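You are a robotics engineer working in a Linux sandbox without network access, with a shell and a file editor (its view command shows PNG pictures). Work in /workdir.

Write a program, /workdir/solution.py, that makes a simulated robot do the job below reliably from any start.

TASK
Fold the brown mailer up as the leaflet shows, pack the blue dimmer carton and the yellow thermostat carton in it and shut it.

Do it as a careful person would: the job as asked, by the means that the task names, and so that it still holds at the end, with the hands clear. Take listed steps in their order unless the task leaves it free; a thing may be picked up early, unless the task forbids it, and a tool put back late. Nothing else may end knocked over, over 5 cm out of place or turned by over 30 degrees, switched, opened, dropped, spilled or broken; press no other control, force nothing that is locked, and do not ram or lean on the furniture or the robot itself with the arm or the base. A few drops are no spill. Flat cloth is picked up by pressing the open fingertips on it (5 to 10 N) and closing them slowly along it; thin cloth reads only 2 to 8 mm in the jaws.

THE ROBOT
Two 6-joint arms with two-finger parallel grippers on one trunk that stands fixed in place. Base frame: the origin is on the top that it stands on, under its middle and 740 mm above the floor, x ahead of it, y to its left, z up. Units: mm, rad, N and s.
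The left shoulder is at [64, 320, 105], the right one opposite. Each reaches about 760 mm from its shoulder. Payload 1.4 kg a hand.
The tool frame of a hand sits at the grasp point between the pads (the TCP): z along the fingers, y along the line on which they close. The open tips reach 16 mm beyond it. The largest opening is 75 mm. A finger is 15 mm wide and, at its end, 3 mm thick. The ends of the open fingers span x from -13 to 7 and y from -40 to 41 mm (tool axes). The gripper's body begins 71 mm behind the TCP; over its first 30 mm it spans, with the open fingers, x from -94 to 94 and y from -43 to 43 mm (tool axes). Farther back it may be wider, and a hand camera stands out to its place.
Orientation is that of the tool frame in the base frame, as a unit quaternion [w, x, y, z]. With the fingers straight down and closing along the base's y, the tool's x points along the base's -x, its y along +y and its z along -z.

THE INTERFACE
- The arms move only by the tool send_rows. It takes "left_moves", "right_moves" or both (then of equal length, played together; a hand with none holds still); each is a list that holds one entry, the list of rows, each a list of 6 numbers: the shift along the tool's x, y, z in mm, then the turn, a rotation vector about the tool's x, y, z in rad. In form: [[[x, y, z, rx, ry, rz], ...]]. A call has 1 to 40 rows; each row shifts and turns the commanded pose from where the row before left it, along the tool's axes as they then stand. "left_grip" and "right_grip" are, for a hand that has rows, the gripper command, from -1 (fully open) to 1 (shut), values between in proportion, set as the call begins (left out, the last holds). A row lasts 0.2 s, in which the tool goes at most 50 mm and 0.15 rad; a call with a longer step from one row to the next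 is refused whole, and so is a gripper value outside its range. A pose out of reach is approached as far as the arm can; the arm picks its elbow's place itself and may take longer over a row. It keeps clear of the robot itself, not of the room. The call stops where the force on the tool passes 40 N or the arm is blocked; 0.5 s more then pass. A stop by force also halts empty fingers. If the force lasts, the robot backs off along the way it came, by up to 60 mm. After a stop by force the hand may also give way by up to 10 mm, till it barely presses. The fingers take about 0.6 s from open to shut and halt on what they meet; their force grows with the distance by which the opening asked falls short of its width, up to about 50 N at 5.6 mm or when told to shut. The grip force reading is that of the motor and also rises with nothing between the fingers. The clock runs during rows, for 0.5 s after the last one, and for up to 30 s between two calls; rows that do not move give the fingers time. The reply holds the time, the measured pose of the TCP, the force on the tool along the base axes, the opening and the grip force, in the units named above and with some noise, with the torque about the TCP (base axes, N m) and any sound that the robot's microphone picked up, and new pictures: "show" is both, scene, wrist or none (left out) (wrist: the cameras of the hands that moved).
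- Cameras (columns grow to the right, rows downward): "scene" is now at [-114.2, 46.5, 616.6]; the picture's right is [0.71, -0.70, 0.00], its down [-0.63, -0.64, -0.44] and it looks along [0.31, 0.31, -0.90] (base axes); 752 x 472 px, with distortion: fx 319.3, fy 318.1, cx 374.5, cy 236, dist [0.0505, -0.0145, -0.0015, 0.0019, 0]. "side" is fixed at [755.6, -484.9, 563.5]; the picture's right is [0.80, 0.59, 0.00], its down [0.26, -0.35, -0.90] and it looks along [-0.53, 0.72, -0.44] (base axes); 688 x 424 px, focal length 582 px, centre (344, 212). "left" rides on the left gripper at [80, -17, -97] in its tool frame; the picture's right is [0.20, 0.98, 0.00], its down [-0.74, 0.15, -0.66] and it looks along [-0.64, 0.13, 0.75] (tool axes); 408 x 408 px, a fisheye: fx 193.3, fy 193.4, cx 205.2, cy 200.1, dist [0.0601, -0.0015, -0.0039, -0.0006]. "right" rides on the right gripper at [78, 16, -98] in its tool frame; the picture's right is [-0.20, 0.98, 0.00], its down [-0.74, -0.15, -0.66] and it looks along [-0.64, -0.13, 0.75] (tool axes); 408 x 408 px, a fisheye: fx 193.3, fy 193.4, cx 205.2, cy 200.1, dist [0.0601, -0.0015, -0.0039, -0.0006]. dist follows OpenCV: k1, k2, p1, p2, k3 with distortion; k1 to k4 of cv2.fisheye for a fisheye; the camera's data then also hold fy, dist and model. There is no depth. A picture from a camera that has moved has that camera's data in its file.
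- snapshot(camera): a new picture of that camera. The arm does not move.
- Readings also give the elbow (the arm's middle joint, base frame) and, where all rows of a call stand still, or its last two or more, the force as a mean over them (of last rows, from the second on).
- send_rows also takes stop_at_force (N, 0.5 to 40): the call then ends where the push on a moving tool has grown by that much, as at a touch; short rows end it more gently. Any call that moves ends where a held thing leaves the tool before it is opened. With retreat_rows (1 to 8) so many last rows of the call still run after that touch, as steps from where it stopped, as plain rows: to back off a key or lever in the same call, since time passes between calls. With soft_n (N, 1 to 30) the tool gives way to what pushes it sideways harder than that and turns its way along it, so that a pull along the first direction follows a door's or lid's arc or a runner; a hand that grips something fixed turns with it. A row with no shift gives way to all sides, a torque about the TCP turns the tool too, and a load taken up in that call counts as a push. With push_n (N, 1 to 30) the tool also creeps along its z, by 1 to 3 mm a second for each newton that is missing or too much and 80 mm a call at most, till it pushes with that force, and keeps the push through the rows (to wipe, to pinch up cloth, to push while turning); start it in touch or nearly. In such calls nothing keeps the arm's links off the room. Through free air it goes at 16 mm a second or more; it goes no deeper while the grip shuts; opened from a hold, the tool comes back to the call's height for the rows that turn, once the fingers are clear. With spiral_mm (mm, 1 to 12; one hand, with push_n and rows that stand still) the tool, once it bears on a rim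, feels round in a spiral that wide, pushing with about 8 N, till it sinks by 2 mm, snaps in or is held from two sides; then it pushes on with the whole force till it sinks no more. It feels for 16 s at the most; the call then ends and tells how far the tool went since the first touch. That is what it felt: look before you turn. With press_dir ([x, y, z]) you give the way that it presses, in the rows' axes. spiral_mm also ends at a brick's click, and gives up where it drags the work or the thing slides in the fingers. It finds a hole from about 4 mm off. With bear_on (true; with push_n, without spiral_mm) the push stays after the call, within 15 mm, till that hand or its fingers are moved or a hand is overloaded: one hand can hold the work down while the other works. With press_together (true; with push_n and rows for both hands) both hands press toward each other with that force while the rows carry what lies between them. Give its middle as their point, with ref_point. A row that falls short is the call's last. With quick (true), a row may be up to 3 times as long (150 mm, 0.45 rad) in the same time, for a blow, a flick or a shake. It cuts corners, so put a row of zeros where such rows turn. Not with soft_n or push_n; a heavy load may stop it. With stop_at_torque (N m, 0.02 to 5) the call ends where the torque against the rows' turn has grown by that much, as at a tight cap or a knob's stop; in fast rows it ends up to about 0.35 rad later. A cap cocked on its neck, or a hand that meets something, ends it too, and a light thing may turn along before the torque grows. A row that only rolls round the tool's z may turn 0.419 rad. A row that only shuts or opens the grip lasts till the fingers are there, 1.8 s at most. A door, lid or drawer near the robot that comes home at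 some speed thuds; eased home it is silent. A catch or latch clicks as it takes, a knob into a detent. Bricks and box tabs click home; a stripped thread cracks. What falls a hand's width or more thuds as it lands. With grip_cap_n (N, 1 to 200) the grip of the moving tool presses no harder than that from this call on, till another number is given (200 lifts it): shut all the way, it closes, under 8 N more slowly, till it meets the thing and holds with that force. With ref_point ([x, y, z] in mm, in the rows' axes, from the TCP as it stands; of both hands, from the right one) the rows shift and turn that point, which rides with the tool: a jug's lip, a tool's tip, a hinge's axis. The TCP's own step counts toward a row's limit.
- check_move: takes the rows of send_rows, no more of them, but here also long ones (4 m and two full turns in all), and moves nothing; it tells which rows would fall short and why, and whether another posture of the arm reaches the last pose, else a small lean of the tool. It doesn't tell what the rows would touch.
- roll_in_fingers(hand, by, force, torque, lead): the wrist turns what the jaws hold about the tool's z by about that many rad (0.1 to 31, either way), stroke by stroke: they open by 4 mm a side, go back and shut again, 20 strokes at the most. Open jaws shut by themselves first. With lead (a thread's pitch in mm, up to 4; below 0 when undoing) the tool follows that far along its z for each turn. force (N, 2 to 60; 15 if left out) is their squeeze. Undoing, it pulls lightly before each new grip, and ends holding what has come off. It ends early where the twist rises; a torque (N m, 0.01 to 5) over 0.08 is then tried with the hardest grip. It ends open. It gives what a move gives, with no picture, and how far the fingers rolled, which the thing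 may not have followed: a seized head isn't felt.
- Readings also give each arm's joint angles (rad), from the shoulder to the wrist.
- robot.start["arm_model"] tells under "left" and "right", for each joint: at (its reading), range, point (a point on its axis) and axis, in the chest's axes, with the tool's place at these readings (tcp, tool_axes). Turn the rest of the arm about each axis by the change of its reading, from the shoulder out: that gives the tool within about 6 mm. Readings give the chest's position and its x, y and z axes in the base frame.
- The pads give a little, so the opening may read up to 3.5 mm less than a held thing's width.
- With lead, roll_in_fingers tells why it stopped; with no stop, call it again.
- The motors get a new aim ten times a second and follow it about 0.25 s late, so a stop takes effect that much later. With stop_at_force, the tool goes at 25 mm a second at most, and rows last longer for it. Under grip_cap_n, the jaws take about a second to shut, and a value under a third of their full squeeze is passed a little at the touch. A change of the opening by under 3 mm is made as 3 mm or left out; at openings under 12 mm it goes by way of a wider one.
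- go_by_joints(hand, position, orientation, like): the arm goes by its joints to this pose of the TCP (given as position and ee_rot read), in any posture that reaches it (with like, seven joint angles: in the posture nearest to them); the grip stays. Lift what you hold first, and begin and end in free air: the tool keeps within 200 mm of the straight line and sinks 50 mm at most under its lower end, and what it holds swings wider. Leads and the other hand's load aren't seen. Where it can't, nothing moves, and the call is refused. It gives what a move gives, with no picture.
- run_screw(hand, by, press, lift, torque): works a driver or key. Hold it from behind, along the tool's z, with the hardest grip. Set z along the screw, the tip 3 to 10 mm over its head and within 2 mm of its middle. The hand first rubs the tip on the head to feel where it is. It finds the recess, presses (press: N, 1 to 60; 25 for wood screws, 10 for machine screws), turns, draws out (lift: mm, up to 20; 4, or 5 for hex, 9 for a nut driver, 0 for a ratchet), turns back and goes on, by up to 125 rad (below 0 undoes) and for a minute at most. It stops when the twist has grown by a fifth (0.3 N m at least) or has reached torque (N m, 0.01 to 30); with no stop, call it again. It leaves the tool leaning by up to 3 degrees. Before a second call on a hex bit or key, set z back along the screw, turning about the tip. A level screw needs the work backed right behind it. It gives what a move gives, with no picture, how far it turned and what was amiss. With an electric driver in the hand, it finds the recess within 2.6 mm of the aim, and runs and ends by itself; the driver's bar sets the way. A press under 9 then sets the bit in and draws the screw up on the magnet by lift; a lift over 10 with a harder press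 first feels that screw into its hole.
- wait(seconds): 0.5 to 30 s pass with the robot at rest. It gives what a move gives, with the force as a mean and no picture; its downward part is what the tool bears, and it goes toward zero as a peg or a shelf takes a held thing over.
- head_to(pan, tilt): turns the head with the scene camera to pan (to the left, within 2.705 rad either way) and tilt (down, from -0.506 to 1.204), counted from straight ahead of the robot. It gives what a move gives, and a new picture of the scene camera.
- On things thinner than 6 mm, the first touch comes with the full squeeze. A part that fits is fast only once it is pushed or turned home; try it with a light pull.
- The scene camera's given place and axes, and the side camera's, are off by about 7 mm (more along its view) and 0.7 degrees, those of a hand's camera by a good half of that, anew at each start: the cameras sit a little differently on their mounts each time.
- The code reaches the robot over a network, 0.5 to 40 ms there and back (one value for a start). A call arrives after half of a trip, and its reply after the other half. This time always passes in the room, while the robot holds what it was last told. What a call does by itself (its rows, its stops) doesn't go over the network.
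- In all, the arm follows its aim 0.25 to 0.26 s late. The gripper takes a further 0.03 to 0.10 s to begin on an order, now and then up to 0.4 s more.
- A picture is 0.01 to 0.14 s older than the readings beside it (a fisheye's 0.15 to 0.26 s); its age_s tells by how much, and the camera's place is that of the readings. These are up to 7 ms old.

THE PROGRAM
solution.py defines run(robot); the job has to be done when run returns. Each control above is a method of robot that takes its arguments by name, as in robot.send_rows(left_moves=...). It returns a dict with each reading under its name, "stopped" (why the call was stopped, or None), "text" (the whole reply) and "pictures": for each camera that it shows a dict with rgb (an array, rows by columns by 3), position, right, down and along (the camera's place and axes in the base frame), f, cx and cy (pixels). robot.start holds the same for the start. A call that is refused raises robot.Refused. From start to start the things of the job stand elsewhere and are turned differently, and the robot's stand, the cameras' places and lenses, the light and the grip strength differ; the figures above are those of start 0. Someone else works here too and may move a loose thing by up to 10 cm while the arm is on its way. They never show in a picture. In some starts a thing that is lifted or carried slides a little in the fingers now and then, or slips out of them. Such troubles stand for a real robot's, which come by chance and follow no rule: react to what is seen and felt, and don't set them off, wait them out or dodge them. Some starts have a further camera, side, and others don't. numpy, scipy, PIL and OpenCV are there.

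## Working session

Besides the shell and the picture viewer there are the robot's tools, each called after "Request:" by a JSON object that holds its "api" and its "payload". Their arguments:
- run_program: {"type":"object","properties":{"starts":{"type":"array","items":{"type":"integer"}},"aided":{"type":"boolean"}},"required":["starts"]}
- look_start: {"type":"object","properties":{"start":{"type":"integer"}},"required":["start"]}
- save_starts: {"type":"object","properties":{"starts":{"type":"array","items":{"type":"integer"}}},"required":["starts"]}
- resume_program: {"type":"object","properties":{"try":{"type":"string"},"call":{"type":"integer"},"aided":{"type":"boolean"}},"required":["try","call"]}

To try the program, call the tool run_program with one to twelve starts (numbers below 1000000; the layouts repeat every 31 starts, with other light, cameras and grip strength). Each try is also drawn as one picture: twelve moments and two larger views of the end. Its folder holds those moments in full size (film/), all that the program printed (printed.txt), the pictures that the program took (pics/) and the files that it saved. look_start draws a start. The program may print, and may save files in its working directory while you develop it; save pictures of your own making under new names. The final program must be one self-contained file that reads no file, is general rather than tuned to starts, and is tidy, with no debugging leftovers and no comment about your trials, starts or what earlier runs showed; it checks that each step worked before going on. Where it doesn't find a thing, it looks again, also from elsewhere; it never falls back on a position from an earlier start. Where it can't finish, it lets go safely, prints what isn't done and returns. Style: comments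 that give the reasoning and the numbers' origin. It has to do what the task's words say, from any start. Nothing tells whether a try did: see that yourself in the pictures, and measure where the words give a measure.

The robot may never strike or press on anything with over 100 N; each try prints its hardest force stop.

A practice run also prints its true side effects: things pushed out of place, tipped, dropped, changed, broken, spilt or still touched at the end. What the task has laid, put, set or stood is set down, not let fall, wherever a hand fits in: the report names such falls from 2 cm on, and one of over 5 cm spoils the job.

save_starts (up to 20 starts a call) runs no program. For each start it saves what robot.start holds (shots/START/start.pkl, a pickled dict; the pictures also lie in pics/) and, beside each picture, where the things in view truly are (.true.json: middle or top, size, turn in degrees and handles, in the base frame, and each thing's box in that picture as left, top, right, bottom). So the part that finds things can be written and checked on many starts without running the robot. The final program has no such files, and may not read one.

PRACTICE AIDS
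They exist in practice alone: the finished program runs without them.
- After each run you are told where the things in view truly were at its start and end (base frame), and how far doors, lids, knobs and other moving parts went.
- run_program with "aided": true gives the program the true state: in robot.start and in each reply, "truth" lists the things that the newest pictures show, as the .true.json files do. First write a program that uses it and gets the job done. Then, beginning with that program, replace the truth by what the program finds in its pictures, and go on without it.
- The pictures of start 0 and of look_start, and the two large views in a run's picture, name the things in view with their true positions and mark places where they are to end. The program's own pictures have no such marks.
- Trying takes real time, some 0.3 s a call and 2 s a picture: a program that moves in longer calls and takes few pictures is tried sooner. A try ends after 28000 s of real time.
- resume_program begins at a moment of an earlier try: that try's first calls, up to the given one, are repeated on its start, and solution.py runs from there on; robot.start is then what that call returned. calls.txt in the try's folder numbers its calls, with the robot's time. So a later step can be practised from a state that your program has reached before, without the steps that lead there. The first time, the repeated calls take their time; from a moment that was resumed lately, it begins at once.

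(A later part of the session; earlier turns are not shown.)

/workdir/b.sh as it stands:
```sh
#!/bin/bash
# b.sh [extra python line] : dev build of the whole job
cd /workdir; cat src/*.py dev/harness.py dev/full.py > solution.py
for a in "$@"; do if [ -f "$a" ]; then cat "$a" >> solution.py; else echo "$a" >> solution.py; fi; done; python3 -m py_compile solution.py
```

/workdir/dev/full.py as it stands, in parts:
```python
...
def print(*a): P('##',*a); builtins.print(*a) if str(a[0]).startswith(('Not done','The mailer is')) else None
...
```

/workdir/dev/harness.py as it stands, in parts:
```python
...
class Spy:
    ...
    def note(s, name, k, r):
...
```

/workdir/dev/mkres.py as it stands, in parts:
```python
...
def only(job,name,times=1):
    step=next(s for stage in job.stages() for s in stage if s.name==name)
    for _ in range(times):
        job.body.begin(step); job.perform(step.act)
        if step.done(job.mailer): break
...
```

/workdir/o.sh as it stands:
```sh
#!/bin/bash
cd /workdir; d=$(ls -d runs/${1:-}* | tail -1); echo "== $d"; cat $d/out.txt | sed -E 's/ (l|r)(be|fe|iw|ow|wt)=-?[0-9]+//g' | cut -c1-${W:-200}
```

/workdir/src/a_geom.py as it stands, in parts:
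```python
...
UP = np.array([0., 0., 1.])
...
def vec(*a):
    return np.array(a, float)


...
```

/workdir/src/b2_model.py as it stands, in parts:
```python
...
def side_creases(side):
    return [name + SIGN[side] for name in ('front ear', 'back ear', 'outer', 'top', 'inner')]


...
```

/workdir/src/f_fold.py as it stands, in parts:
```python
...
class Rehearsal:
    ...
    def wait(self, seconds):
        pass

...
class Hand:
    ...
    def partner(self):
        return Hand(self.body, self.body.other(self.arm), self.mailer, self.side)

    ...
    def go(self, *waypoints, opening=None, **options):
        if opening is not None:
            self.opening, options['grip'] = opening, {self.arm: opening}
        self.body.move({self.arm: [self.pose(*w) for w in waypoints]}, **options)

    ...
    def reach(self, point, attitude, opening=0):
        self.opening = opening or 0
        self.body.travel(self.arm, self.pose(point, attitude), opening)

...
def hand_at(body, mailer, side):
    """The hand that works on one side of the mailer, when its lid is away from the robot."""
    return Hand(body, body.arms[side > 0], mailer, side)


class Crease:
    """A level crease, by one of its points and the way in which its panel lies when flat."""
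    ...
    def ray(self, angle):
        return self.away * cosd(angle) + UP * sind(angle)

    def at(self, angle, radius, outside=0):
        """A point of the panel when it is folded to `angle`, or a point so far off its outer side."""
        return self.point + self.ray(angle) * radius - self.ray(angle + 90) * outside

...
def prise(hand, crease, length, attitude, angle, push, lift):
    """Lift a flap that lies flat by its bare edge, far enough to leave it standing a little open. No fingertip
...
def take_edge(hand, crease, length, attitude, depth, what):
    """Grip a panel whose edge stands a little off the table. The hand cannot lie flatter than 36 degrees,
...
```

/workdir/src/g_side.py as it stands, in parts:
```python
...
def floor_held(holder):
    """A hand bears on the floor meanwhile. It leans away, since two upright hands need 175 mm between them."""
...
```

```bash
cd /workdir; for s in 8 6; do W=170 ./o.sh 084_start$s | grep -v "^   [0-9]* t[0-9]* seen\|^survey\|^wall\|^calls\|plan.*here [0-9.]* cpu" | tail -n 28 | cut -c1-150; done; python3 tmp/lg.py 084_start25 266 324
```

```text
232 t567 seen [299.  -7.] -90 d0.000 s1.00 e[0.7 3.4] -0.1 f72 b69 fe+88 be+83 fe-88 be-87 o-15 t-25(38) i-25(12)
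== 232 t567 crease the right side wall #1
258 t625 seen [299.  -7.] -90 d0.000 s1.00 e[0.6 3.9] -0.4 f72 b69 fe+88 be+82 o+25 t+28 i+17 fe-88 be-88 o-14 t-27(37) i-24(12)
== 258 t625 right the long walls #1
272 t667 seen [300.  -8.] -90 d0.000 s1.00 e[0.6 3.9] -0.1 f89 b86 fe+88 be+84(80) o+17 t+29 i+18 fe-86 be-88 o-14 t-27(37) i-23(12)
== 272 t667 roll the left side wall over #1
  ~~ call 299 roll the left side wall over: heard: click, click
305 t736 seen [302. -22.] -90 d0.000 s1.00 e[1.7 2.8] -0.0 f88 b89 fe+89 be+86(80) o+17 t+23(30) i+26(15) L[-1]
== 305 t736 roll the right side wall over #1
  ~~ call 326 roll the right side wall over: heard: click, click
336 t796 seen [302. -18.] -90 d0.000 s1.00 e[1.3 3.3] 0.2 f88 b90 L[-1, 1]
== 336 t796 pack the blue dimmer carton #1
   carton blue [250.6 477.6] 318 foot8 w50.0 vs head [ 0.4  1.  -1.5] [-1.4  9.6]
355 t836 seen [305. -19.] -90 d0.003 s0.96 e[2.4 3.2] -0.6 f88 b89 L[-1, 1]
== 355 t836 pack the yellow thermostat carton #1
   carton yellow [216. 529.] 319 foot8 w42.0 vs head [ 27.9 -10.6   3.4] [-1.  8.]
384 t891 seen [307. -19.] -90 d0.003 s0.91 e[2.9 3.9] 0.3 f88 b89 L[-1, 1]
   plan fold the wings and the tuck: here inf -> [295.   0. -90.] 0.30 cpu101
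393 t912 seen [295.  -1.] -90 d0.003 s0.91 e[3.3 3.7] -0.6 f89 b90 L[-1, 1]
== 393 t912 fold the wings and the tuck #1
432 t1012 seen [304.   0.] -90 d0.005 s0.86 e[2.8 3. ] -0.0 f89 b91 t39 w+107 w-123 L[-1, 1]
== 432 t1012 lower the lid #1
439 t1041 seen [303.   8.] -91 d0.010 s0.82 e[4.1 2.6] 0.3 f88 b91 l34 t58 w+111(103) w-120(101) L[-1, 1]
== 439 t1041 tuck the lid in #1
455 t1083 seen [308.   8.] -90 d0.000 s1.00 e[3.2 3. ] 0.1 f88 b93 l73 w+111(103) w-120(101) L[-1, 1]
== 455 t1083 press the lid shut #1
462 t1110 seen [308.   8.] -90 d0.000 s1.00 e[3.1 3.3] 0.0 f86 b94 l103 t93 w+111 w-120(101) L[-1, 1]
## The mailer is folded, packed and shut.
241 t576 seen [304.   6.] -88 d0.000 s1.00 e[2.1 0.2] -0.7 f72 b72 fe+85 be+86 o+18 t+30(36) i+19(14) fe-85 be-82
== 241 t576 crease the left side wall #1
267 t636 seen [304.   5.] -87 d0.000 s1.00 e[ 2.5 -0.3] -0.4 f72 b71 fe+86 be+86 o+17 t+30(35) i+20(14) fe-86 be-81 o-18 t-28 i-18
== 267 t636 right the long walls #1
281 t680 seen [306.   5.] -87 d0.000 s1.00 e[2.7 0.2] -0.2 f87 b85 fe+87 be+88 o+11 t+31 i+21(14) fe-87(82) be-80 o-14 t-22(28) i-22(18)
== 281 t680 roll the right side wall over #1
  ~~ call 308 roll the right side wall over: heard: click, click
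314 t748 seen [308.  22.] -88 d0.000 s1.00 e[ 3.  -0.1] -0.1 f89 b89 fe-96(83) be-81 o-13 t-23(28) i-24(18) L[1]
== 314 t748 roll the left side wall over #1
345 t811 seen [309.  21.] -89 d0.000 s1.00 e[3.2 0.1] -0.6 f87 b88 fe-96(90) be-106(90) o-91 t-91(70) i-88(109) L[1]
== 345 t811 roll the left side wall over #2
  ~~ call 355 roll the left side wall over: heard: click, click
365 t854 seen [309.  21.] -88 d0.000 s1.00 e[2.9 0. ] 0.6 f88 b89 L[-1, 1]
== 365 t854 pack the blue dimmer carton #1
   carton blue [158.4 560.1] 342 foot8 w50.0 vs head [-7.2  9.5 -0.6] [-5.6  8.1]
385 t895 seen [309.  21.] -88 d0.002 s0.95 e[3.4 0.1] -0.5 f87 b89 L[-1, 1]
== 385 t895 pack the yellow thermostat carton #1
   carton yellow [ 73.5 600.2] 337 foot8 w42.0 vs head [-6.  11.5 -5.7] [-6.5 13.2]
405 t938 seen [309.  22.] -89 d0.002 s0.91 e[ 3.3 -0.1] 0.3 f88 b89 L[-1, 1]
== 405 t938 fold the wings and the tuck #1
444 t1039 seen [319.  26.] -87 d0.004 s0.86 e[4.2 0.2] -0.5 f89 b90 t53 w+106 w-124(101) L[-1, 1]
== 444 t1039 lower the lid #1
451 t1068 seen [320.  34.] -87 d0.007 s0.80 e[ 4.8 -0.2] -0.0 f88 b89 l36 t59 w+111(103) w-121(101) L[-1, 1]
== 451 t1068 tuck the lid in #1
467 t1110 seen [325.  35.] -88 d0.000 s1.00 e[4.1 0.5] 0.1 f88 b93 l62 t119(104) w+90 w-122(101) L[-1, 1]
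== 467 t1110 press the lid shut #1
475 t1140 seen [325.  36.] -88 d0.000 s1.00 e[4.2 0.6] 0.1 f87 b93 l100 t93 w+90(103) w-120(101) L[-1, 1]
## The mailer is folded, packed and shut.
266 t654  | l -221,-10,52 e-2,1,0 F-1,-1,1 w0 | r 90,7,21 e-1,0,2 F2,-2,-1 w20 | M=281,-1,-89 rfe=83 fw=91 row=14 rwt=15 riw=32 rbe=81 lfe=85 bw=84 low=14 liw=15 lwt=34 rlw=1 lbe=78 l=1 tf=-1  
267 t656  | r 91,7,11 e-3,3,12 F0,-1,7 w3 | M=285,2,-90 rfe=90 fw=92 rbe=90 lfe=84 bw=88 low=12  
268 t658  | r 91,7,10 e-3,3,15 F2,-3,10 w2 | lfe=85  
269 t660  | l -150,-17,10 e-2,1,-0 F-2,0,4 w0 | low=14  
270 t664  | l -114,-14,80 e-4,0,-4 F-2,-1,-1 w0 | r 87,7,11 e-2,7,16 F3,-2,9 w2 | M=286,-3,-88 tilt2 rfe=93 fw=91 rbe=93 lfe=88 low=68 lbe=87  
271 t665  | l -120,-13,75 e-1,1,3 F-2,4,2 w34 | M=286,-3,-88 rbe=92 low=63 liw=18 lwt=47 lbe=86  
272 t667  | l -93,-14,74 e-1,7,5 F-3,-1,1 w34 | lfe=89 low=82 liw=19 lwt=51 lbe=89  
273 t668  | l -91,-16,56 e8,15,17 F-1,2,4 w34 | rfe=92 low=81 liw=26 lwt=81 lbe=88  
274 t670  | l -88,-14,54 e15,17,23 F-4,-1,5 w29 | M=286,-3,-87 low=85 liw=34 lwt=84 lbe=89  
275 t671  | l -83,-15,46 e11,11,14 F-4,-1,3 w28 | lfe=90 low=88 liw=35 lwt=98  
276 t673  | l -71,-16,44 e-8,-3,-2 F-5,-3,-1 w48 | bw=87 low=89 liw=26 lwt=93 lbe=90  
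277 t675  | l -74,-15,34 e-7,-2,5 F-6,-2,4 w38 | low=90 liw=39 lwt=99  
278 t677  | l -82,-16,17 e12,4,7 F0,-1,2 w31 | M=286,-4,-87 rfe=93 bw=88 liw=60  
279 t678  | l -81,-16,16 e15,4,13 F-4,-2,5 w27 | rfe=92 liw=62 lwt=98  
280 t678  | l -83,-16,17 e12,-1,3 F1,1,1 w26 | M=287,-4,-88 low=89 liw=65 lwt=97  
281 t680  | l -90,-17,18 e5,0,4 F3,2,2 w9 | M=288,-4,-88 low=90 liw=110 lwt=70  
282 t682  |   
283 t684  | l -90,-15,7 e5,2,15 F0,-1,11 w10 | liw=100 lwt=80 click, click 
284 t685  | l -96,-20,11 e-2,-3,-1 F1,1,-2 w30 | liw=99  
285 t686  | l -96,-17,83 e-2,-1,-2 F0,-1,-2 w30 |   
286 t687  | l -95,-17,79 e0,0,1 F1,0,2 w0 |   
287 t691  | l -96,-19,66 e20,18,30 F0,-1,17 w0 |   
288 t692  | l -95,-17,88 e-1,-1,-2 F-2,-1,-3 w0 |   
289 t694  | r 84,0,12 e3,0,-2 F-1,1,-3 w40 | M=287,-14,-88 rfe=84 rbe=82  
290 t695  | r 83,1,89 e0,1,-1 F-1,0,-1 w40 |   
291 t699  |   
292 t703  |   
293 t704 head |   
294 t710  | r 218,-13,54 e1,0,2 F0,-2,1 w0 |   
295 t714  | l -92,-9,92 e-2,1,2 F-1,0,4 w40 |   
296 t716 head |   
297 t717  | l -92,-9,39 e-1,1,4 F0,-1,2 w40 |   
298 t718  | l -89,-9,38 e-1,0,3 F1,0,1 w9 | M=287,-12,-88 lwt=81  
299 t720  | l -89,-9,36 e19,21,25 F4,1,11 w9 | M=286,-12,-88  
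300 t722  | r 151,-10,12 e1,1,1 F4,4,-0 w0 | row=17 riw=31 rbe=81  
301 t725  | l -92,-10,36 e21,21,25 F0,-1,8 w9 | r 109,-12,70 e7,1,-14 F1,1,-4 w0 | M=287,-17,-88 tilt2 rfe=88 fw=90 row=73 rbe=88 liw=98 lwt=82  
302 t727  | r 113,-7,75 e0,3,3 F2,3,1 w34 | M=286,-16,-89 rwt=17 riw=35 liw=99 lwt=81  
303 t728  | r 87,-9,74 e1,8,6 F5,2,3 w34 | rfe=90 row=89 rwt=18 riw=37 rbe=89  
304 t730  | r 82,-12,59 e-9,14,19 F1,1,6 w34 | M=286,-15,-89 row=90 rwt=31 riw=61 rbe=90 liw=100 rlw=0  
305 t732  | r 83,-13,49 e-11,16,17 F2,-1,4 w31 | rwt=57 riw=69  
306 t733  | r 81,-14,43 e-6,10,11 F2,-1,2 w30 | rwt=66 riw=73  
307 t735  | r 70,-15,42 e11,-5,-4 F5,-2,-1 w48 | rwt=58 riw=65 liw=99  
308 t737  | r 74,-14,33 e10,-4,5 F4,-1,4 w38 | M=286,-14,-89 rwt=68 riw=73  
309 t738  | l -90,-11,36 e19,21,25 F0,0,9 w9 | r 81,-15,15 e-8,3,6 F0,0,2 w31 | M=286,-13,-89 rfe=89 row=88 rwt=76 riw=84 rbe=89  
310 t740  | r 84,-15,7 e-8,4,4 F2,-2,0 w27 | rfe=90 row=89 rwt=78 riw=89  
311 t740  | r 83,-13,14 e-7,-1,-0 F2,-3,-2 w27 | M=286,-13,-88 rwt=76 riw=88  
312 t742  | r 91,-14,14 e0,-1,-0 F-1,0,-0 w8 | M=287,-13,-88 row=90 rwt=71 riw=109 rbe=90  
313 t744  |   
314 t746  | r 90,-13,7 e-1,-1,15 F1,0,10 w9 | rwt=72 riw=108  
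315 t747  | r 89,-12,12 e-2,1,-0 F-1,0,-2 w30 | row=89 rwt=66 riw=102  
316 t748  | r 89,-13,84 e-1,0,-1 F2,-1,-2 w30 | rfe=87 row=57 rwt=42 riw=64 rbe=86  
317 t749  | r 89,-12,81 e-2,1,3 F0,0,1 w0 | row=50 rwt=43 riw=65 rbe=85  
318 t753  | r 89,-13,68 e-21,24,32 F1,-1,17 w0 | row=48 rwt=47 riw=74  
319 t754  | r 90,-12,89 e-1,1,-1 F1,-1,-1 w0 | rwt=42 riw=62 rbe=84  
320 t756  | l -94,-11,34 e-4,-1,-1 F-1,-1,-2 w30 | liw=98  
321 t757  | l -92,-9,88 e-2,0,-2 F-1,0,-1 w30 |   
322 t761  | l=-1  
323 t764  |   
324 t766 head |   
```

```bash
cd /workdir; python3 tmp/lg.py 084_start25 204 215; python3 tmp/lg.py 084_start25 230 241;  python3 tmp/lg.py 084_start5 271 282; python3 tmp/lg.py 084_start8 216 227
```

```text
204 t501  | l -248,-6,28 e-1,0,2 F3,4,1 w0 | r 27,-10,3 e-56,38,46 F-1,1,18 w0 | M=281,-1,-89 rfe=84 fw=77 rbe=81 lfe=85 bw=70 liw=11 rlw=1 lbe=79 tf=-1  
205 t505  | l -195,-7,29 e-2,0,-1 F-1,-1,-0 w50 | low=1 liw=13 lwt=2  
206 t506  | l -175,-6,38 e-3,0,-1 F2,-4,-2 w50 | low=7 liw=16 lwt=5  
207 t508  | l -186,-7,23 e0,-1,2 F-1,1,1 w2 | M=281,0,-89 low=3 liw=25 lwt=10  
208 t509  | l -177,-7,41 e-13,3,-8 F-6,3,0 w2 | low=11 liw=29 lwt=14  
209 t511  | l -161,-6,58 e-45,-3,-14 F-12,0,3 w2 | M=281,-1,-89 low=22 lwt=24 lbe=78  
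210 t513  | l -144,-6,68 e-66,-14,-3 F-11,1,5 w2 | low=30 liw=24 lwt=42  
211 t514  | l -129,-6,75 e-60,-13,14 F-9,0,6 w2 | low=40 liw=23 lwt=48  
212 t516  | l -142,-7,64 e-1,0,0 F3,2,0 w2 | low=26 liw=31 lwt=54  
213 t518  | l -149,-7,44 e0,0,2 F3,2,2 w2 | low=7 liw=33 lwt=71  
214 t520  | l -164,-6,57 e1,1,0 F3,4,1 w2 | low=20 liw=17 lwt=39  
215 t521  | l -164,-8,61 e-1,-1,-1 F0,-2,-2 w45 | low=16 liw=15 lwt=34  
230 t562  | l -29,-10,4 e58,36,47 F-2,-1,18 w0 | r 243,-8,29 e-1,1,3 F-1,0,1 w0 | M=281,-1,-89 rfe=84 fw=77 riw=15 rbe=81 lfe=85 bw=70 low=16 liw=15 lwt=34 rlw=1 lbe=78 tf=-1  
231 t565  | r 191,-9,31 e1,0,1 F2,-3,1 w50 | row=1 rwt=2 riw=16  
232 t567  | r 171,-9,40 e1,1,1 F2,2,-0 w50 | row=6 rwt=5 riw=22  
233 t568  | r 182,-8,24 e-2,1,4 F-3,1,1 w2 | rwt=6 riw=25  
234 t570  | r 173,-9,41 e12,4,-7 F3,5,-2 w2 | row=14 rwt=10 riw=30  
235 t572  | r 159,-7,59 e44,-1,-13 F13,0,3 w2 | M=281,0,-89 row=25 rwt=15 riw=35 rlw=0  
236 t573  | r 142,-6,72 e64,-12,2 F13,-5,4 w2 | rfe=83 row=36 rwt=23 riw=37  
237 t574  | r 128,-6,79 e60,-11,18 F13,-4,4 w2 | row=45 rwt=29 riw=36  
238 t577  | r 141,-7,69 e1,2,5 F-2,3,3 w2 | row=32 rwt=32 riw=47  
239 t578  | r 151,-7,47 e3,2,5 F-1,1,2 w2 | row=12 rwt=33 riw=67  
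240 t580  | r 163,-6,59 e0,3,2 F-3,2,0 w2 | row=25 rwt=17 riw=35  
241 t581  | r 163,-10,61 e1,-1,-1 F1,-1,-2 w45 | row=19 rwt=15 riw=32  
271 t658  | l -246,-10,28 e0,0,2 F1,0,1 w0 | r 32,-12,-1 e-50,38,43 F1,-1,17 w0 | M=295,-6,-92 rfe=85 fw=72 lfe=83 rbe=78 bw=70 lwt=1 liw=15 lbe=83 llw=1 tf=-1  
272 t661  | l -194,-11,31 e-1,-1,1 F-3,7,-0 w50 | low=1 lwt=2 liw=16  
273 t663  | l -174,-11,40 e-1,-1,0 F-2,1,-1 w50 | low=6 lwt=5 liw=20  
274 t664  | l -185,-11,25 e2,-1,4 F2,0,1 w2 | lwt=6 liw=24  
275 t666  | l -174,-11,42 e-11,3,-6 F-4,2,-1 w2 | M=295,-5,-92 low=16 lwt=10 liw=28  
276 t668  | l -157,-9,62 e-41,-1,-8 F-10,-1,4 w2 | M=295,-6,-92 low=30 lwt=14 liw=30  
277 t669  | l -139,-8,74 e-59,-11,4 F-11,0,6 w2 | low=41 lwt=19 liw=35  
278 t670  | l -126,-8,78 e-56,-11,18 F-12,-6,6 w2 | low=48 lwt=28 liw=34  
279 t673  | l -140,-10,69 e1,1,5 F1,2,2 w2 | low=35 lwt=30 liw=46  
280 t674  | l -151,-10,47 e-2,1,5 F1,1,2 w2 | low=14 lwt=31 liw=67  
281 t676  | l -163,-8,57 e1,2,1 F4,2,-0 w2 | low=25 lwt=16 liw=35  
282 t677  | l -163,-12,60 e-1,-2,-2 F0,-1,-3 w45 | low=21 lwt=14 liw=32  
216 t537  | l -253,-9,26 e-3,0,-0 F0,0,1 w0 | r 23,-14,-1 e-54,37,43 F1,0,18 w0 | M=298,-11,-90 liw=8 lfe=85 lbe=86 rbe=80 rfe=85 fw=75 bw=69 tf=-1  
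217 t540  | l -201,-10,27 e-4,0,-3 F-2,2,-0 w50 | liw=10 lwt=1 low=2  
218 t542  | l -180,-9,35 e-4,1,-4 F0,2,-1 w50 | liw=14 lwt=4 low=7  
219 t543  | l -187,-10,22 e3,-1,1 F2,2,2 w2 | M=297,-10,-90 liw=23 lwt=10 low=4  
220 t545  | l -179,-11,39 e-13,2,-9 F-6,0,-1 w2 | liw=27 lwt=15 low=12  
221 t547  | l -165,-12,52 e-48,-3,-18 F-13,-2,2 w2 | liw=23 lwt=35 low=17  
222 t548  | l -149,-13,60 e-67,-14,-6 F-13,-4,2 w2 | M=298,-10,-90 liw=17 lwt=56 low=24  
223 t550  | l -134,-13,70 e-61,-15,12 F-11,-4,3 w2 | liw=16 lwt=60 low=36  
224 t552  | l -146,-10,63 e-2,0,-1 F2,1,2 w2 | liw=25 low=27  
225 t553  | l -152,-10,41 e0,0,-1 F3,2,3 w2 | liw=27 lwt=78 low=7  
226 t555  | l -166,-9,53 e1,1,-3 F3,-4,-1 w2 | liw=14 lwt=43 low=19  
227 t556  | l -167,-11,57 e-1,-1,-6 F0,-2,-3 w45 | liw=12 lwt=38 low=14  
```

```bash
cd /workdir; python3 tmp/lg.py 084_start0 269 288 | cut -c1-210; python3 tmp/lg.py 084_start11 307 324 | cut -c1-210;  python3 tmp/lg.py 084_start5 336 352 | cut -c1-210
```

```text
269 t660  | l -149,-15,9 e-1,1,-2 F-4,2,-0 w0 | r 87,5,15 e-7,7,18 F0,-1,12 w3 | M=287,0,-89 riw=38 rlw=1 rbe=93 rwt=6 lfe=87 liw=15 row=18 lwt=33 low=16 rfe=93 l=1 bw=85 fw=92 tf=-1 lbe=79  
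270 t663  | l -108,-11,77 e-3,2,-7 F-1,5,-1 w0 | M=286,0,-88 lfe=89 low=74 rfe=94 lbe=87  
271 t664  | l -114,-11,73 e1,3,1 F-2,4,3 w34 | liw=18 lwt=44 low=70 rfe=93  
272 t666  | l -87,-13,71 e1,7,3 F-3,-1,2 w34 | liw=19 lwt=47 low=87 lbe=89  
273 t668  | l -84,-15,58 e10,14,19 F-2,1,6 w34 | lfe=90 liw=26 lwt=68 low=89  
274 t669  | l -84,-13,57 e16,18,27 F0,0,0 w29 | r 88,6,15 e-4,7,18 F0,0,-0 w3 | M=286,-2,-88 rbe=92 liw=35 lwt=75 rfe=92 fw=91  stopped in row 3 (left hand): the held thing left 
275 t671  | l -84,-16,49 e16,16,19 F-1,2,6 w29 | rbe=94 liw=38 lwt=88 rfe=94  
276 t672  | l -82,-17,43 e9,10,11 F-5,-2,3 w29 | liw=39 lwt=98 low=90 bw=86 lbe=90  
277 t674  | l -71,-19,39 e-11,-6,-7 F-5,-3,-2 w48 | liw=28 lwt=94  
278 t676  | l -75,-20,31 e-11,-6,2 F-4,-2,4 w38 | M=286,-3,-88 liw=41 lwt=98  
279 t678  | l -82,-20,14 e9,1,4 F0,0,3 w32 | liw=61 rfe=95  
280 t679  | l -81,-20,13 e12,1,10 F-3,0,8 w28 | M=286,-2,-88 liw=62 rfe=94  
281 t680  | l -82,-18,14 e9,-5,0 F4,3,1 w27 | liw=64 lwt=97  
282 t682  | l -91,-20,15 e2,-4,1 F-1,-1,2 w9 | M=288,-4,-88 rbe=95 liw=110 lwt=70 rfe=96 bw=87  
283 t683  |   
284 t686  | l -91,-19,10 e2,-3,18 F-1,-2,15 w9 |   
285 t687  | l -91,-18,9 e2,-2,-3 F-1,0,-3 w30 | liw=100 lwt=71 low=89  
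286 t688  | l -90,-19,79 e-2,-3,-6 F0,0,-3 w30 | r 87,4,13 e-8,11,17 F0,-1,9 w3 | M=289,1,-87 rbe=93 lfe=88 liw=61 lwt=55 low=52 rfe=94 lbe=84  
287 t689  | l -89,-17,77 e-1,-2,-1 F1,1,3 w0 | low=51  
288 t692  | l -89,-19,67 e21,16,30 F-1,-1,18 w0 | liw=64 low=52 rfe=93 lbe=86  
307 t753  | l -90,5,12 e8,2,17 F0,-1,12 w2 | r 150,-21,9 e2,-3,-1 F3,5,-2 w0 | M=285,-1,-92 tilt2 rfe=87 fw=92 row=14 rwt=36 lfe=90 riw=12 low=15 rbe=80 bw=90 lwt=29 liw=16 lbe=90 llw=1 tf=-1  
308 t756  | l -87,6,13 e9,5,18 F-1,-3,11 w2 | r 111,-18,78 e4,-1,-6 F3,0,0 w0 | M=286,1,-93 tilt2 rfe=89 row=71 lfe=92 riw=11 rbe=88 lbe=92  
309 t757  | r 119,-17,73 e2,1,1 F2,5,2 w34 | row=67 rwt=48 riw=13  
310 t759  | r 90,-19,72 e1,4,4 F2,0,2 w34 | row=86 rwt=52 riw=14 rbe=89  
311 t761  | r 88,-20,54 e-8,13,16 F2,1,7 w34 | M=286,1,-93 rwt=78 lfe=90 riw=22 lbe=90  
312 t762  | l -89,6,14 e4,6,19 F0,0,-1 w2 | r 87,-19,54 e-15,16,25 F1,-1,1 w28 | M=286,4,-93 fw=91 rwt=91 riw=23  stopped in row 3 (right hand): the held thing left
313 t764  | r 87,-20,50 e-15,16,21 F1,1,7 w32 | rwt=90 riw=28  
314 t766  | r 87,-22,40 e-7,8,8 F2,0,4 w30 | rfe=90 row=88 rwt=91 riw=56 bw=89  
315 t768  | r 72,-22,40 e9,-5,-6 F3,-2,-0 w48 | rwt=83 lfe=91 riw=41 lbe=91  
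316 t770  | r 76,-22,28 e9,-3,-0 F4,-2,3 w38 | M=287,4,-93 rwt=86 riw=58  
317 t772  | r 85,-22,12 e-8,4,2 F0,1,2 w32 | row=89 rwt=91 riw=72 rbe=90  
318 t773  | r 87,-22,8 e-7,4,6 F3,-2,3 w26 | M=287,3,-93 rwt=75 riw=94  
319 t774  | r 89,-20,10 e-4,-1,-4 F-6,2,-3 w26 | rwt=76 riw=95  
320 t776  | l -88,6,13 e7,8,18 F-1,-3,12 w2 | r 91,-20,11 e-1,-1,-3 F-2,1,-0 w9 | M=288,2,-93 row=90 rwt=68 riw=112  
321 t777  |   
322 t780  | r 91,-20,6 e-1,-1,14 F-3,1,14 w9 | rwt=69 lfe=90 riw=111 lbe=90  
323 t781  | r 100,-21,9 e8,-2,-3 F1,-1,-1 w30 | lfe=91 riw=110 lbe=91  
324 t782  | r 94,-20,78 e3,-1,-7 F1,-1,-3 w30 | M=288,1,-93 rfe=88 row=55 rwt=51 riw=65 rbe=86  
336 t816  | l -148,-15,11 e0,0,0 F-1,2,0 w0 | r 90,6,9 e-2,2,14 F0,-2,9 w2 | M=298,-3,-92 rfe=91 fw=89 row=21 rwt=8 riw=36 lfe=82 rbe=91 low=20 bw=89 lwt=14 liw=31 rlw=1 l=1 lbe=83 llw=1 tf=-1  
337 t819  | l -105,-15,81 e-3,0,-3 F-1,0,-1 w0 | r 90,5,9 e-4,3,14 F2,-2,8 w2 | M=299,-1,-91 lfe=88 low=76 lbe=88  
338 t820  | l -111,-14,77 e1,1,5 F-1,4,2 w34 | low=73 lwt=18 liw=41  
339 t822  | l -83,-16,74 e1,5,6 F-2,1,2 w34 | lfe=90 low=90 lwt=20 liw=43 lbe=90  
340 t824  | l -82,-19,56 e7,11,17 F-3,0,5 w35 | rbe=90 lwt=34 liw=70  
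341 t826  | l -83,-20,48 e11,13,18 F-3,-2,4 w29 | lwt=35 liw=98  
342 t827  | l -82,-21,41 e5,7,9 F-2,1,3 w28 | M=299,-2,-91 lwt=33 liw=111  
343 t829  | l -70,-21,40 e-13,-7,-6 F-6,-3,-2 w48 | rbe=91 lwt=28 liw=100  
344 t831  | l -75,-21,30 e-12,-5,2 F-5,-3,1 w38 | r 89,5,9 e-2,4,14 F2,-3,8 w2 | M=300,-4,-91 rfe=92 fw=90 rbe=92 bw=90 lwt=30 liw=112  
345 t832  | l -83,-22,14 e6,1,5 F-1,-1,2 w32 | M=300,-5,-91 lwt=32 liw=128  
346 t834  | l -83,-22,7 e9,2,4 F-1,0,1 w27 | lwt=30 liw=132  
347 t835  | l -83,-21,12 e4,-2,-2 F-2,-5,-3 w27 | M=302,-2,-92 rfe=91 rbe=91 lwt=32 liw=131  
348 t837  | l -91,-21,10 e-3,-2,-4 F1,1,-0 w8 | M=302,-3,-92 row=22 lwt=57 liw=122  
349 t838  | lwt=59 liw=120  
350 t841  | l -90,-21,6 e-2,-2,14 F-1,-1,11 w9 | lwt=60 liw=119  
351 t842  | l -88,-21,10 e0,-1,-2 F0,0,-2 w30 | M=303,-3,-92 lwt=49 liw=118  
352 t843  | l -88,-23,84 e-2,-3,-1 F-1,-1,-2 w30 | r 90,6,8 e-4,6,13 F1,-2,6 w2 | M=303,-1,-92 rfe=90 lfe=87 rbe=90 low=58 lwt=32 liw=76 lbe=87  
```

```bash
cd /workdir; for x in "8 292 300" "8 322 327" "6 301 309" "6 330 340" "6 350 356" "0 311 320" "0 338 344"; do echo "-- $x"; set -- $x; python3 tmp/lg.py 084_start$1 $2 $3 | cut -c1-190; done
```

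```text
-- 8 292 300
292 t709  | l -84,-19,10 e8,-3,-4 F0,0,-0 w28 | r 87,5,10 e-5,2,13 F3,-2,9 w2 | M=301,-10,-90 liw=67 lwt=95 lfe=90 low=89 riw=15 rwt=31 lbe=89 rbe=91 row=18 rfe=91 rlw=1 fw=91 bw=87 l=1 tf=-
293 t711  | l -93,-20,11 e0,-2,-3 F-1,-1,0 w8 | M=302,-11,-90 liw=110 lwt=70 low=90 rwt=30 lbe=90  
294 t712  |   
295 t715  | l -92,-20,10 e1,-3,18 F2,2,17 w8 |   
296 t716  | l -94,-21,8 e-1,-4,-4 F-3,-3,-1 w30 | liw=108 lwt=71  
297 t717  | l -92,-19,78 e0,-2,-7 F-2,1,-5 w30 | liw=107 lwt=72  
298 t718  | l -92,-18,74 e1,-1,-4 F1,2,2 w0 |   
299 t722  | l -93,-18,69 e20,24,38 F0,0,22 w0 | liw=91 lwt=90 click, click 
300 t724  | l -93,-18,85 e0,0,-5 F-2,-1,-2 w0 | liw=90  
-- 8 322 327
322 t770  | l -94,-13,30 e16,26,23 F0,1,10 w8 | r 78,-22,12 e-12,2,9 F5,-3,6 w28 | M=301,-22,-90 liw=91 lwt=89 lfe=90 low=90 riw=62 rwt=98 lbe=90 rbe=90 row=90 rfe=90 rlw=1 fw=90 bw=88 l=1 t
323 t770  | r 80,-20,13 e-10,-6,-1 F0,-2,0 w27 | riw=64 rwt=97 row=89  
324 t773  | r 89,-20,14 e-2,-6,-0 F0,0,2 w8 | M=301,-21,-90 riw=108 rwt=72 row=90  
325 t774  |   
326 t776  | r 88,-18,5 e-3,-4,13 F1,-1,13 w9 | riw=99 rwt=81 click, click 
327 t778  | r 94,-18,10 e2,-4,-2 F2,-2,-2 w30 | riw=98 rwt=82  
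-- 6 301 309
301 t722  | l -87,6,9 e4,5,14 F-1,-1,8 w2 | r 83,-17,14 e-9,-3,-0 F1,-4,1 w27 | M=306,7,-88 fw=91 rfe=90 lfe=92 row=89 rwt=96 riw=65 low=13 bw=87 rbe=89 lwt=28 liw=18 lbe=92 l=1 llw=1 tf=-1 
302 t724  | r 91,-16,15 e-2,-1,1 F0,0,1 w9 | M=307,8,-88 lfe=91 row=90 rwt=69 riw=111 rbe=90 lbe=91  
303 t726  |   
304 t728  | r 91,-15,8 e-2,0,16 F0,-1,13 w9 | rwt=80 riw=100  
305 t729  | r 94,-18,10 e1,-3,-2 F1,-2,-2 w30 | riw=99  
306 t730  | r 93,-16,80 e0,-1,-5 F2,-1,-3 w30 |   
307 t731  | r 92,-15,77 e-1,0,-1 F-1,1,2 w0 |   
308 t735  | r 92,-17,68 e-21,23,35 F1,0,19 w0 | rwt=82 riw=97 click, click 
309 t737  | r 92,-17,86 e-1,-1,-4 F0,-1,-1 w0 | M=308,8,-88 rwt=83  
-- 6 330 340
330 t782  | l -79,-18,15 e9,1,6 F-2,-2,2 w32 | r 90,-10,32 e-19,25,24 F-1,0,9 w9 | M=305,21,-88 fw=90 rfe=90 lfe=90 row=90 rwt=83 riw=97 low=90 bw=88 rbe=90 lwt=99 liw=58 lbe=90 llw=1 tf=-1 
331 t783  | l -80,-19,14 e12,2,12 F-5,-3,5 w28 | liw=61  
332 t784  | l -82,-18,16 e9,-5,2 F3,-1,-0 w27 | M=306,21,-88 low=89 lwt=98 liw=63  
333 t786  | l -89,-18,17 e2,-5,3 F0,0,1 w9 | low=90 lwt=71 liw=109  
334 t788  |   
335 t790  | l -88,-18,16 e2,-5,24 F1,0,20 w9 |   
336 t791  | l -88,-16,16 e3,-4,4 F-1,-1,-0 w30 | lwt=70  
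337 t792  | l -88,-15,82 e3,-2,-3 F-3,-2,-4 w30 |   
338 t793  | l -88,-14,78 e3,-2,-0 F2,2,2 w0 |   
339 t797  | l -89,-15,70 e22,22,35 F0,-1,20 w0 |   
340 t798  | l -89,-14,90 e2,-1,0 F1,4,1 w0 |   
-- 6 350 356
350 t825  | l -87,-14,91 e-1,-3,1 F-1,-1,-1 w50 | r 90,-10,35 e0,0,-0 F1,0,0 w9 | M=306,21,-88 fw=90 rfe=90 lfe=90 row=90 rwt=83 riw=98 low=90 bw=88 rbe=90 lwt=70 liw=109 lbe=90 llw=1 tf=-1 
351 t826  | r 89,-12,33 e-20,24,24 F-2,2,10 w9 |   
352 t828  | l -87,-12,16 e3,-1,2 F1,-1,3 w50 |   
353 t830  | l -89,-13,16 e1,-2,2 F-1,-1,1 w8 | liw=110  
354 t831  |   
355 t834  | l -89,-12,11 e1,-1,19 F-2,-3,14 w9 | lwt=80 liw=100 click, click 
356 t835  | l -92,-14,11 e-2,-4,-1 F-1,-2,-2 w30 | liw=99  
-- 0 311 320
311 t746  | l -76,-18,27 e-9,-5,-2 F-3,-1,1 w37 | r 86,6,10 e-4,8,13 F1,-1,9 w3 | M=289,-13,-85 riw=38 rlw=1 rbe=94 rwt=6 lfe=90 liw=80 row=18 lwt=68 low=88 rfe=95 bw=87 fw=91 tf=-1 lbe=89  
312 t748  | l -90,-19,10 e5,0,0 F-4,-2,-0 w31 | M=289,-14,-85 liw=96 lwt=73 low=89  
313 t750  | l -89,-20,6 e7,0,3 F-4,-1,1 w26 | M=289,-13,-85 liw=99 lbe=90  
314 t750  | l -91,-17,10 e4,-4,-4 F8,2,0 w26 | M=290,-13,-85  
315 t752  | l -91,-18,11 e2,-1,-3 F3,1,-0 w9 | M=291,-11,-86 rbe=93 liw=110 lwt=70 low=90 rfe=94  
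316 t754  |   
317 t756  | l -91,-18,7 e2,-2,15 F1,-1,13 w9 |   
318 t757  | l -95,-21,9 e-3,-5,-3 F-2,-1,-3 w30 | liw=109 lwt=69  
319 t758  | l -96,-19,79 e-3,-2,-6 F-1,0,-3 w30 |   
320 t760  | l -95,-19,76 e-3,-3,-2 F2,2,1 w0 |   
-- 0 338 344
338 t804  | l -90,-22,14 e-2,-3,0 F-2,-2,0 w9 | r 90,5,11 e-5,5,14 F0,-1,10 w2 | M=292,-23,-87 riw=37 rlw=1 rbe=90 rwt=6 lfe=90 liw=109 row=18 lwt=71 low=90 rfe=90 bw=88 fw=91 tf=-1 lbe=90  
339 t806  | l -91,-21,8 e-2,-2,16 F-1,-2,13 w9 | liw=106 lwt=74  
340 t807  | l -93,-24,10 e-5,-5,-2 F-3,-1,-2 w30 | liw=105  
341 t808  | l -92,-21,80 e-3,-2,-5 F-1,-1,-3 w30 | lwt=75  
342 t810  | l -91,-21,76 e-3,-2,-2 F2,0,1 w0 | liw=104  
343 t813  | l -91,-23,67 e20,14,33 F-2,-1,19 w0 | liw=99 lwt=80 rfe=89 click, click 
344 t815  | l -91,-20,86 e-2,-1,-4 F-2,-1,-1 w0 | rfe=90  
```

```bash
cd /workdir; cat > tmp/gf.py <<'E'
import sys,pickle,glob
for run,n in [('8',295),('8',326),('6',304),('6',335),('6',355),('0',284),('0',317),('0',339),('25',283),('25',314),('11',322)]:
    log=pickle.load(open(f'runs/084_start{run}/log.pkl','rb'))
    out=[]
    for e in log:
        if n-2<=e['n']<=n:
            r=e['reply']; h='left' if 'left_moves' in e.get('args',e.get('kw',{})) else 'right'
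            out.append(f"{h[0]} w{r[h+'_gripper_width']:.1f} g{r[h+'_gripper_force']:.1f} z{r[h+'_position'][2]:.1f} Fz{r[h+'_wrist_force'][2]:.0f}")
    print(run,n,' | '.join(out))
print(log[5].keys())
E
python3 tmp/gf.py; cat dev/harness.py | head -80; cat dev/full.py; cat dev/mkres.py
```

```text
8 295 r w2.2 g59.1 z25.3 Fz8 | r w2.2 g59.2 z25.3 Fz10 | r w2.2 g59.1 z25.2 Fz9
8 326 r w8.5 g57.9 z28.7 Fz1 | r w9.2 g10.0 z28.7 Fz1 | r w9.2 g5.7 z20.3 Fz11
6 304 r w8.6 g40.3 z31.7 Fz1 | r w9.1 g8.7 z31.7 Fz2 | r w9.4 g8.9 z24.9 Fz13
6 335 r w8.6 g53.3 z46.7 Fz9 | r w8.6 g53.2 z46.7 Fz9 | r w8.6 g53.1 z46.7 Fz9
6 355 r w8.6 g52.9 z47.6 Fz10 | r w8.6 g53.1 z47.6 Fz10 | r w8.6 g52.9 z47.6 Fz11
0 284 r w2.9 g20.4 z27.1 Fz11 | r w2.9 g20.8 z27.1 Fz13 | r w2.9 g20.5 z27.1 Fz11
0 317 r w2.7 g18.4 z24.2 Fz8 | r w2.7 g18.5 z24.2 Fz8 | r w2.7 g19.1 z24.1 Fz9
0 339 r w2.2 g49.8 z25.1 Fz11 | r w2.2 g50.0 z25.1 Fz10 | r w2.3 g49.9 z25.0 Fz10
25 283 r w2.2 g59.2 z27.5 Fz9 | r w2.2 g58.8 z27.5 Fz8 | r w2.2 g59.4 z27.5 Fz10
25 314 r w8.4 g58.9 z30.1 Fz-0 | r w9.0 g9.7 z30.1 Fz-0 | r w9.2 g5.6 z23.2 Fz8
11 322 r w8.6 g51.0 z23.5 Fz-0 | r w9.0 g8.0 z23.3 Fz0 | r w9.4 g8.9 z18.4 Fz13
dict_keys(['n', 'name', 'tag', 'args', 'reply', 'cmd'])

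# ================================================================== DEV HARNESS
import pickle, time, traceback
np.set_printoptions(precision=1, suppress=True, linewidth=220)
_OUT = open('out.txt', 'w')
import builtins
def P(*a): builtins.print(*a, file=_OUT, flush=True)
class Spy:
    def __init__(s, robot):
        s._r = robot; s.start = robot.start; s.Refused = robot.Refused; s.T = {}; s.log = []; s.n = 0; s.t = 0; s.body = None; s.tag = ''
        s.note('start', {}, robot.start)
    def note(s, name, k, r):
        s.t = r.get('t', s.t)
        if r.get('truth'):
            s.T = {t['name'].replace('brown mailer ', ''): t for t in r['truth']}
            if 'brown mailer' in s.T: s.M = s.T['brown mailer']
        cm = {a.name: (a.command, a.offset.copy(), a.mount) for a in s.body.arms} if s.body else None
        s.log.append(dict(n=s.n, name=name, tag=s.tag, args={a: b for a, b in k.items() if 'moves' not in a}, reply=dict(r), cmd=cm))
        if r.get('stopped') or 'out of reach' in r.get('text', ''):
            P(f'  !! call {s.n} {s.tag}:', (r.get('stopped') or [l for l in r['text'].split('\n') if 'reach' in l][0])[:260])
        for l in r.get('text', '').split('\n'):
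            if any(w in l for w in ('sound', 'click', 'heard', 'thud')): P(f'  ~~ call {s.n} {s.tag}:', l[:160])
    def __getattr__(s, name):
        def f(**k):
            r = getattr(s._r, name)(**k); s.n += 1; s.note(name, k, r); return r
        return f
    def pose(s): return vec(*s.M['centre'][:2], s.M['yaw'] * RAD)
    def ang(s, n): return s.T[n]['now'] if n in s.T else float('nan')
    def hinges(s):
        sh = lambda n: ''.join(w[0] for w in n.split())
        return ' '.join(f"{sh(n)}={v['now']:.0f}" for n, v in sorted(s.T.items()) if abs(v.get('now', 0)) > 1.5)
    def rep(s, tag, *arms):
        t = f'{s.n} {tag}:'
        if hasattr(s, 'M'):
            m = s.pose(); Rm = rot_z(m[2]); c = vec(m[0], m[1], 0)
            for a in arms:
                p = a.pose()[0]
                t += f" {a.name[0]} {Rm.T @ (p - c)} e{Rm.T @ (p - a.aim()[0])} F{Rm.T @ a.force} w{a.opening:.0f}"
            t += f" | M{s.M['centre'][:2]} {s.M['yaw']} t{s.M['tilt']} " + s.hinges()
        P(t)
def main(f):
    def run(robot):
        spy = Spy(robot); t0 = time.process_time()
        try: f(spy)
        except Exception as e: P('EXC', ' < '.join(f'{f.name}:{f.lineno}' for f in traceback.extract_tb(e.__traceback__)[:0:-1]), repr(e)[:200])
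        P(f'calls {spy.n} t {spy.t} cpu {time.process_time() - t0:.0f}', time.strftime('%H:%M:%S'))
        pickle.dump(spy.log, open('log.pkl', 'wb'))
    return run
# dev hooks for the whole job
import builtins
def print(*a): P('##',*a); builtins.print(*a) if str(a[0]).startswith(('Not done','The mailer is')) else None
SH={'front':'f','back':'b','lid':'l','tuck':'t'}
def short(n): return SH.get(n) or ''.join(w[0] for w in n[:-1].split())+n[-1]
def truth_angles(r):
    out={}
    for n,v in r.T.items():
        if 'now' not in v: continue
        w=n.split(); sd={'right':'+','left':'-'}.get(w[0],''); k=' '.join(w[1:] if sd else w)
        k={'front wall':'front','back wall':'back','tuck flap':'tuck','outer wall':'outer','wall top':'top','inner wall':'inner','lid wing':'wing'}.get(k,k)
        out[k+sd]=v['now']
    return out
def _seen(b,m,doubt,shown):
    r=b.robot; T=truth_angles(r); s=f'{r.n} t{r.t:.0f} seen {m.pose[:2].round()} {wrap(m.pose[2])/RAD:.0f} d{doubt:.3f} s{shown:.2f}'
    if hasattr(r,'M'): e=m.pose-r.pose(); s+=f" e{e[:2]} {wrap(e[2])/RAD:.1f}"+(f" TILT{r.M['tilt']}" if r.M['tilt']>2 else '')
    import sys
    if sys._getframe(1).f_code.co_name=='look':
        fixed=[n for sd in m.locked for n in side_creases(sd)]
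        s+=' '+' '.join(f"{short(n)}{a:.0f}"+(f"({T[n]:.0f})" if n in T and abs(T[n]-a)>4 else '') for n,a in m.angles.items() if n!='floor' and n not in fixed and max(abs(a),abs(T.get(n,0)))>6)
        if m.locked: s+=f' L{sorted(m.locked)}'
    else: s='   '+s
    P(s)
Body.seen=_seen
Body.surveyed=lambda b,S:P('survey',[S.count(a) for a in (None,*b.arms)],*[a.offset/([RAD]*6+[1]*3) for a in b.arms],b.head_shift,((S.poses[-1]-b.robot.pose()+[0,0,np.pi])%[1e9,1e9,2*np.pi]*[0,0,1/RAD]-[0,0,180])[2:] if hasattr(b.robot,'M') else '',(S.poses[-1]-b.robot.pose())[:2] if hasattr(b.robot,'M') else '')
Body.planned=lambda b,step,cost,goal,least:P(f'   plan {step.name}: here {cost:.2f}'+('' if goal is None else f' -> {(goal*[1,1,1/RAD]).round()} {least:.2f}')+f' cpu{time.process_time():.0f}')
def _begin(b,step):
    r=b.robot; r.tag=step.name; P(f'== {r.n} t{r.t:.0f} {step.name} #{step.tries}')
    j=r.job; pickle.dump(dict(n=r.n,arms=[(a.offset,a.mount,a.command) for a in b.arms],head=b.head_shift,m=vars(j.mailer),room=vars(j.room),cartons=[vars(c) for c in j.cartons],step=step.name),open(f'state{r.n}.pkl','wb'))
Body.begin=_begin
def _cs(b,c,exp):
    t=b.robot.T.get(c.name); P(f'   carton {c.colour} {c.pose[:2]} {c.pose[2]/RAD:.0f} foot{c.foot} w{c.size[0]} vs head {(c.pose-exp)*[1,1,1/RAD]}',c.pose[:2]-t['centre'][:2] if t else '')
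Body.carton_seen=_cs
NOTES=(); LATEST=1e11
def _note(b,tag,*a):
    r=b.robot
    if r.tag.startswith(NOTES):
        r.rep('      '+tag,*[a for a in b.arms if a.pose()[0][2]<108 or abs(a.pose()[0][1])<300])
Body.note=_note; Rehearsal.note=lambda *a:None
_Job=Job
class Job(_Job):
    def __init__(s,r): P('wall',time.strftime('%H:%M:%S')); assert time.time()<LATEST; super().__init__(r); r.job=s; r.body=s.body
run=main(run)
# mkres.py RUN:CALL ... -> tmp/res.py : states for resume_program
import sys,glob,pickle,zlib,base64
S={}
for a in sys.argv[1:]:
    r,n=a.split(':'); d=sorted(glob.glob(f'/workdir/runs/{r}*'))[-1]; st=pickle.load(open(f'{d}/state{n}.pkl','rb'))
    t=float([l for l in open(d+'/calls.txt') if l.split()[0]==n][0].split()[1]); S[t]=st
open('/workdir/tmp/res.py','w').write(f'''
import zlib,base64
STATES=pickle.loads(zlib.decompress(base64.b64decode({base64.b64encode(zlib.compress(pickle.dumps(S)))!r})))
def _arm_init(s,name,start):
    s.name,s.side,s.load=name,1 if name=='right' else -1,None; s.shoulder=vec(60,-300*s.side,105); s.read(start)
Arm.__init__=_arm_init
def experiment(job,name): job.work()
def _resume(r):
    st=STATES[min(STATES,key=lambda t:abs(t-r.start['t']))]; r.n=st['n']; job=Job(r); b=job.body
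    for a,(o,m,c) in zip(b.arms,st['arms']): a.offset,a.mount,a.given_mount,a.command=o,m,m,c
    b.head_shift=st['head']; job.room=Room.__new__(Room); vars(job.room).update(st['room'])
    for c,v in zip(job.cartons,st['cartons']): vars(c).update(v)
    m=Mailer.__new__(Mailer); vars(m).update(st['m']); job.know(m)
    try: experiment(job,st['step'])
    except Trouble as t: job.give_up(t)
def only(job,name,times=1):
    step=next(s for stage in job.stages() for s in stage if s.name==name)
    for _ in range(times):
        job.body.begin(step); job.perform(step.act)
        if step.done(job.mailer): break
run=main(_resume)
''')
```

```bash
cd /workdir; sed -i "s/h='left' if .*/h='left' if 'left' in e['tag'] else 'right'/" tmp/gf.py; python3 tmp/gf.py; python3 - <<'E'
import pickle
log=pickle.load(open('/workdir/runs/084_start0/log.pkl','rb'))
for e in log:
    if 262<=e['n']<=268: r=e['reply']; print(e['n'],e['args'],r['right_gripper_width'],r['right_gripper_force'])
E
```

```text
8 295 l w8.5 g40.4 z22.8 Fz0 | l w8.5 g40.4 z22.8 Fz1 | l w8.5 g40.5 z22.3 Fz16
8 326 r w8.5 g57.9 z28.7 Fz1 | r w9.2 g10.0 z28.7 Fz1 | r w9.2 g5.7 z20.3 Fz11
6 304 r w8.6 g40.3 z31.7 Fz1 | r w9.1 g8.7 z31.7 Fz2 | r w9.4 g8.9 z24.9 Fz13
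6 335 l w8.6 g35.6 z31.0 Fz2 | l w8.6 g35.5 z31.0 Fz2 | l w8.6 g35.0 z30.0 Fz20
6 355 l w8.3 g53.1 z29.7 Fz1 | l w9.1 g9.3 z29.7 Fz2 | l w9.1 g9.8 z25.1 Fz13
0 284 l w8.6 g49.9 z33.8 Fz2 | l w9.2 g7.7 z33.8 Fz2 | l w9.4 g8.8 z28.8 Fz15
0 317 l w8.6 g49.5 z30.0 Fz-1 | l w9.4 g8.5 z30.0 Fz-0 | l w9.4 g8.3 z25.9 Fz12
0 339 l w8.5 g50.4 z32.7 Fz-0 | l w9.1 g8.4 z32.5 Fz0 | l w9.2 g8.6 z26.0 Fz11
25 283 l w8.7 g42.9 z34.5 Fz3 | l w8.7 g43.4 z34.5 Fz4 | l w9.8 g5.3 z24.0 Fz9
25 314 r w8.4 g58.9 z30.1 Fz-0 | r w9.0 g9.7 z30.1 Fz-0 | r w9.2 g5.6 z23.2 Fz8
11 322 r w8.6 g51.0 z23.5 Fz-0 | r w9.0 g8.0 z23.3 Fz0 | r w9.4 g8.9 z18.4 Fz13
dict_keys(['n', 'name', 'tag', 'args', 'reply', 'cmd'])
262 {'right_grip': -0.28} 47.6 0.0
263 {'pan': 0.0, 'tilt': 1.15} 47.6 0.0
264 {} 47.6 0.0
265 {} 47.6 0.1
266 {'grip_cap_n': 6, 'right_grip': 1.0} 17.6 0.1
267 {} 2.7 20.2
268 {'grip_cap_n': 200, 'right_grip': 1.0} 2.7 20.4
```

```bash
cd /workdir; cat > tmp/x1.py <<'E'
NOTES=('crease','roll')
def crease_side(body, mailer, side):
    outer, upright = Crease((93.3, -12), (1, 0)), (4, 180, -90, 3)

    def gripped(lift, angle):
        return outer.at(lift, 63) + outer.ray(angle) * 36, (90 - angle, 180, -90, 8)

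    hand = hand_at(body, mailer, side)
    hand.reach(outer.at(0, 153) + 45 * UP, upright)
    with floor_held(hand.partner()):
        prise(hand, outer, 129.7, upright, 32, 11, 3)
        body.note('prised')
        take_edge(hand, outer, 129.7, gripped(0, 38)[1], 31, 'inner wall')
        for lift, angle, thrust in ((42, 42, 15), (48, 65, 15), (55, 90, 15), (55, 112, 15), (30, 112, 14), (5, 112, 14)):
            hand.go((*gripped(lift, angle), -outer.ray(lift) * thrust), step=10)
            body.note(f'twisted {lift} {angle}')
        body.wait(3)
        point, attitude = gripped(22, 80)
        hand.go((point, attitude), step=12, rest=0)
        hand.go((point + vec(20, 0, 0), attitude), opening=45, rest=2)
        hand.go((point + vec(40, 0, 45), attitude))
    mailer.angles.update(zip(side_creases(side)[2:], (20, 45, 5)))
def experiment(job,name):
    for n in ('crease the left side wall','crease the right side wall'): only(job,n)
E
python3 dev/mkres.py 084_start25:194 && ./b.sh tmp/res.py tmp/x1.py
```

```text
(no output)
```

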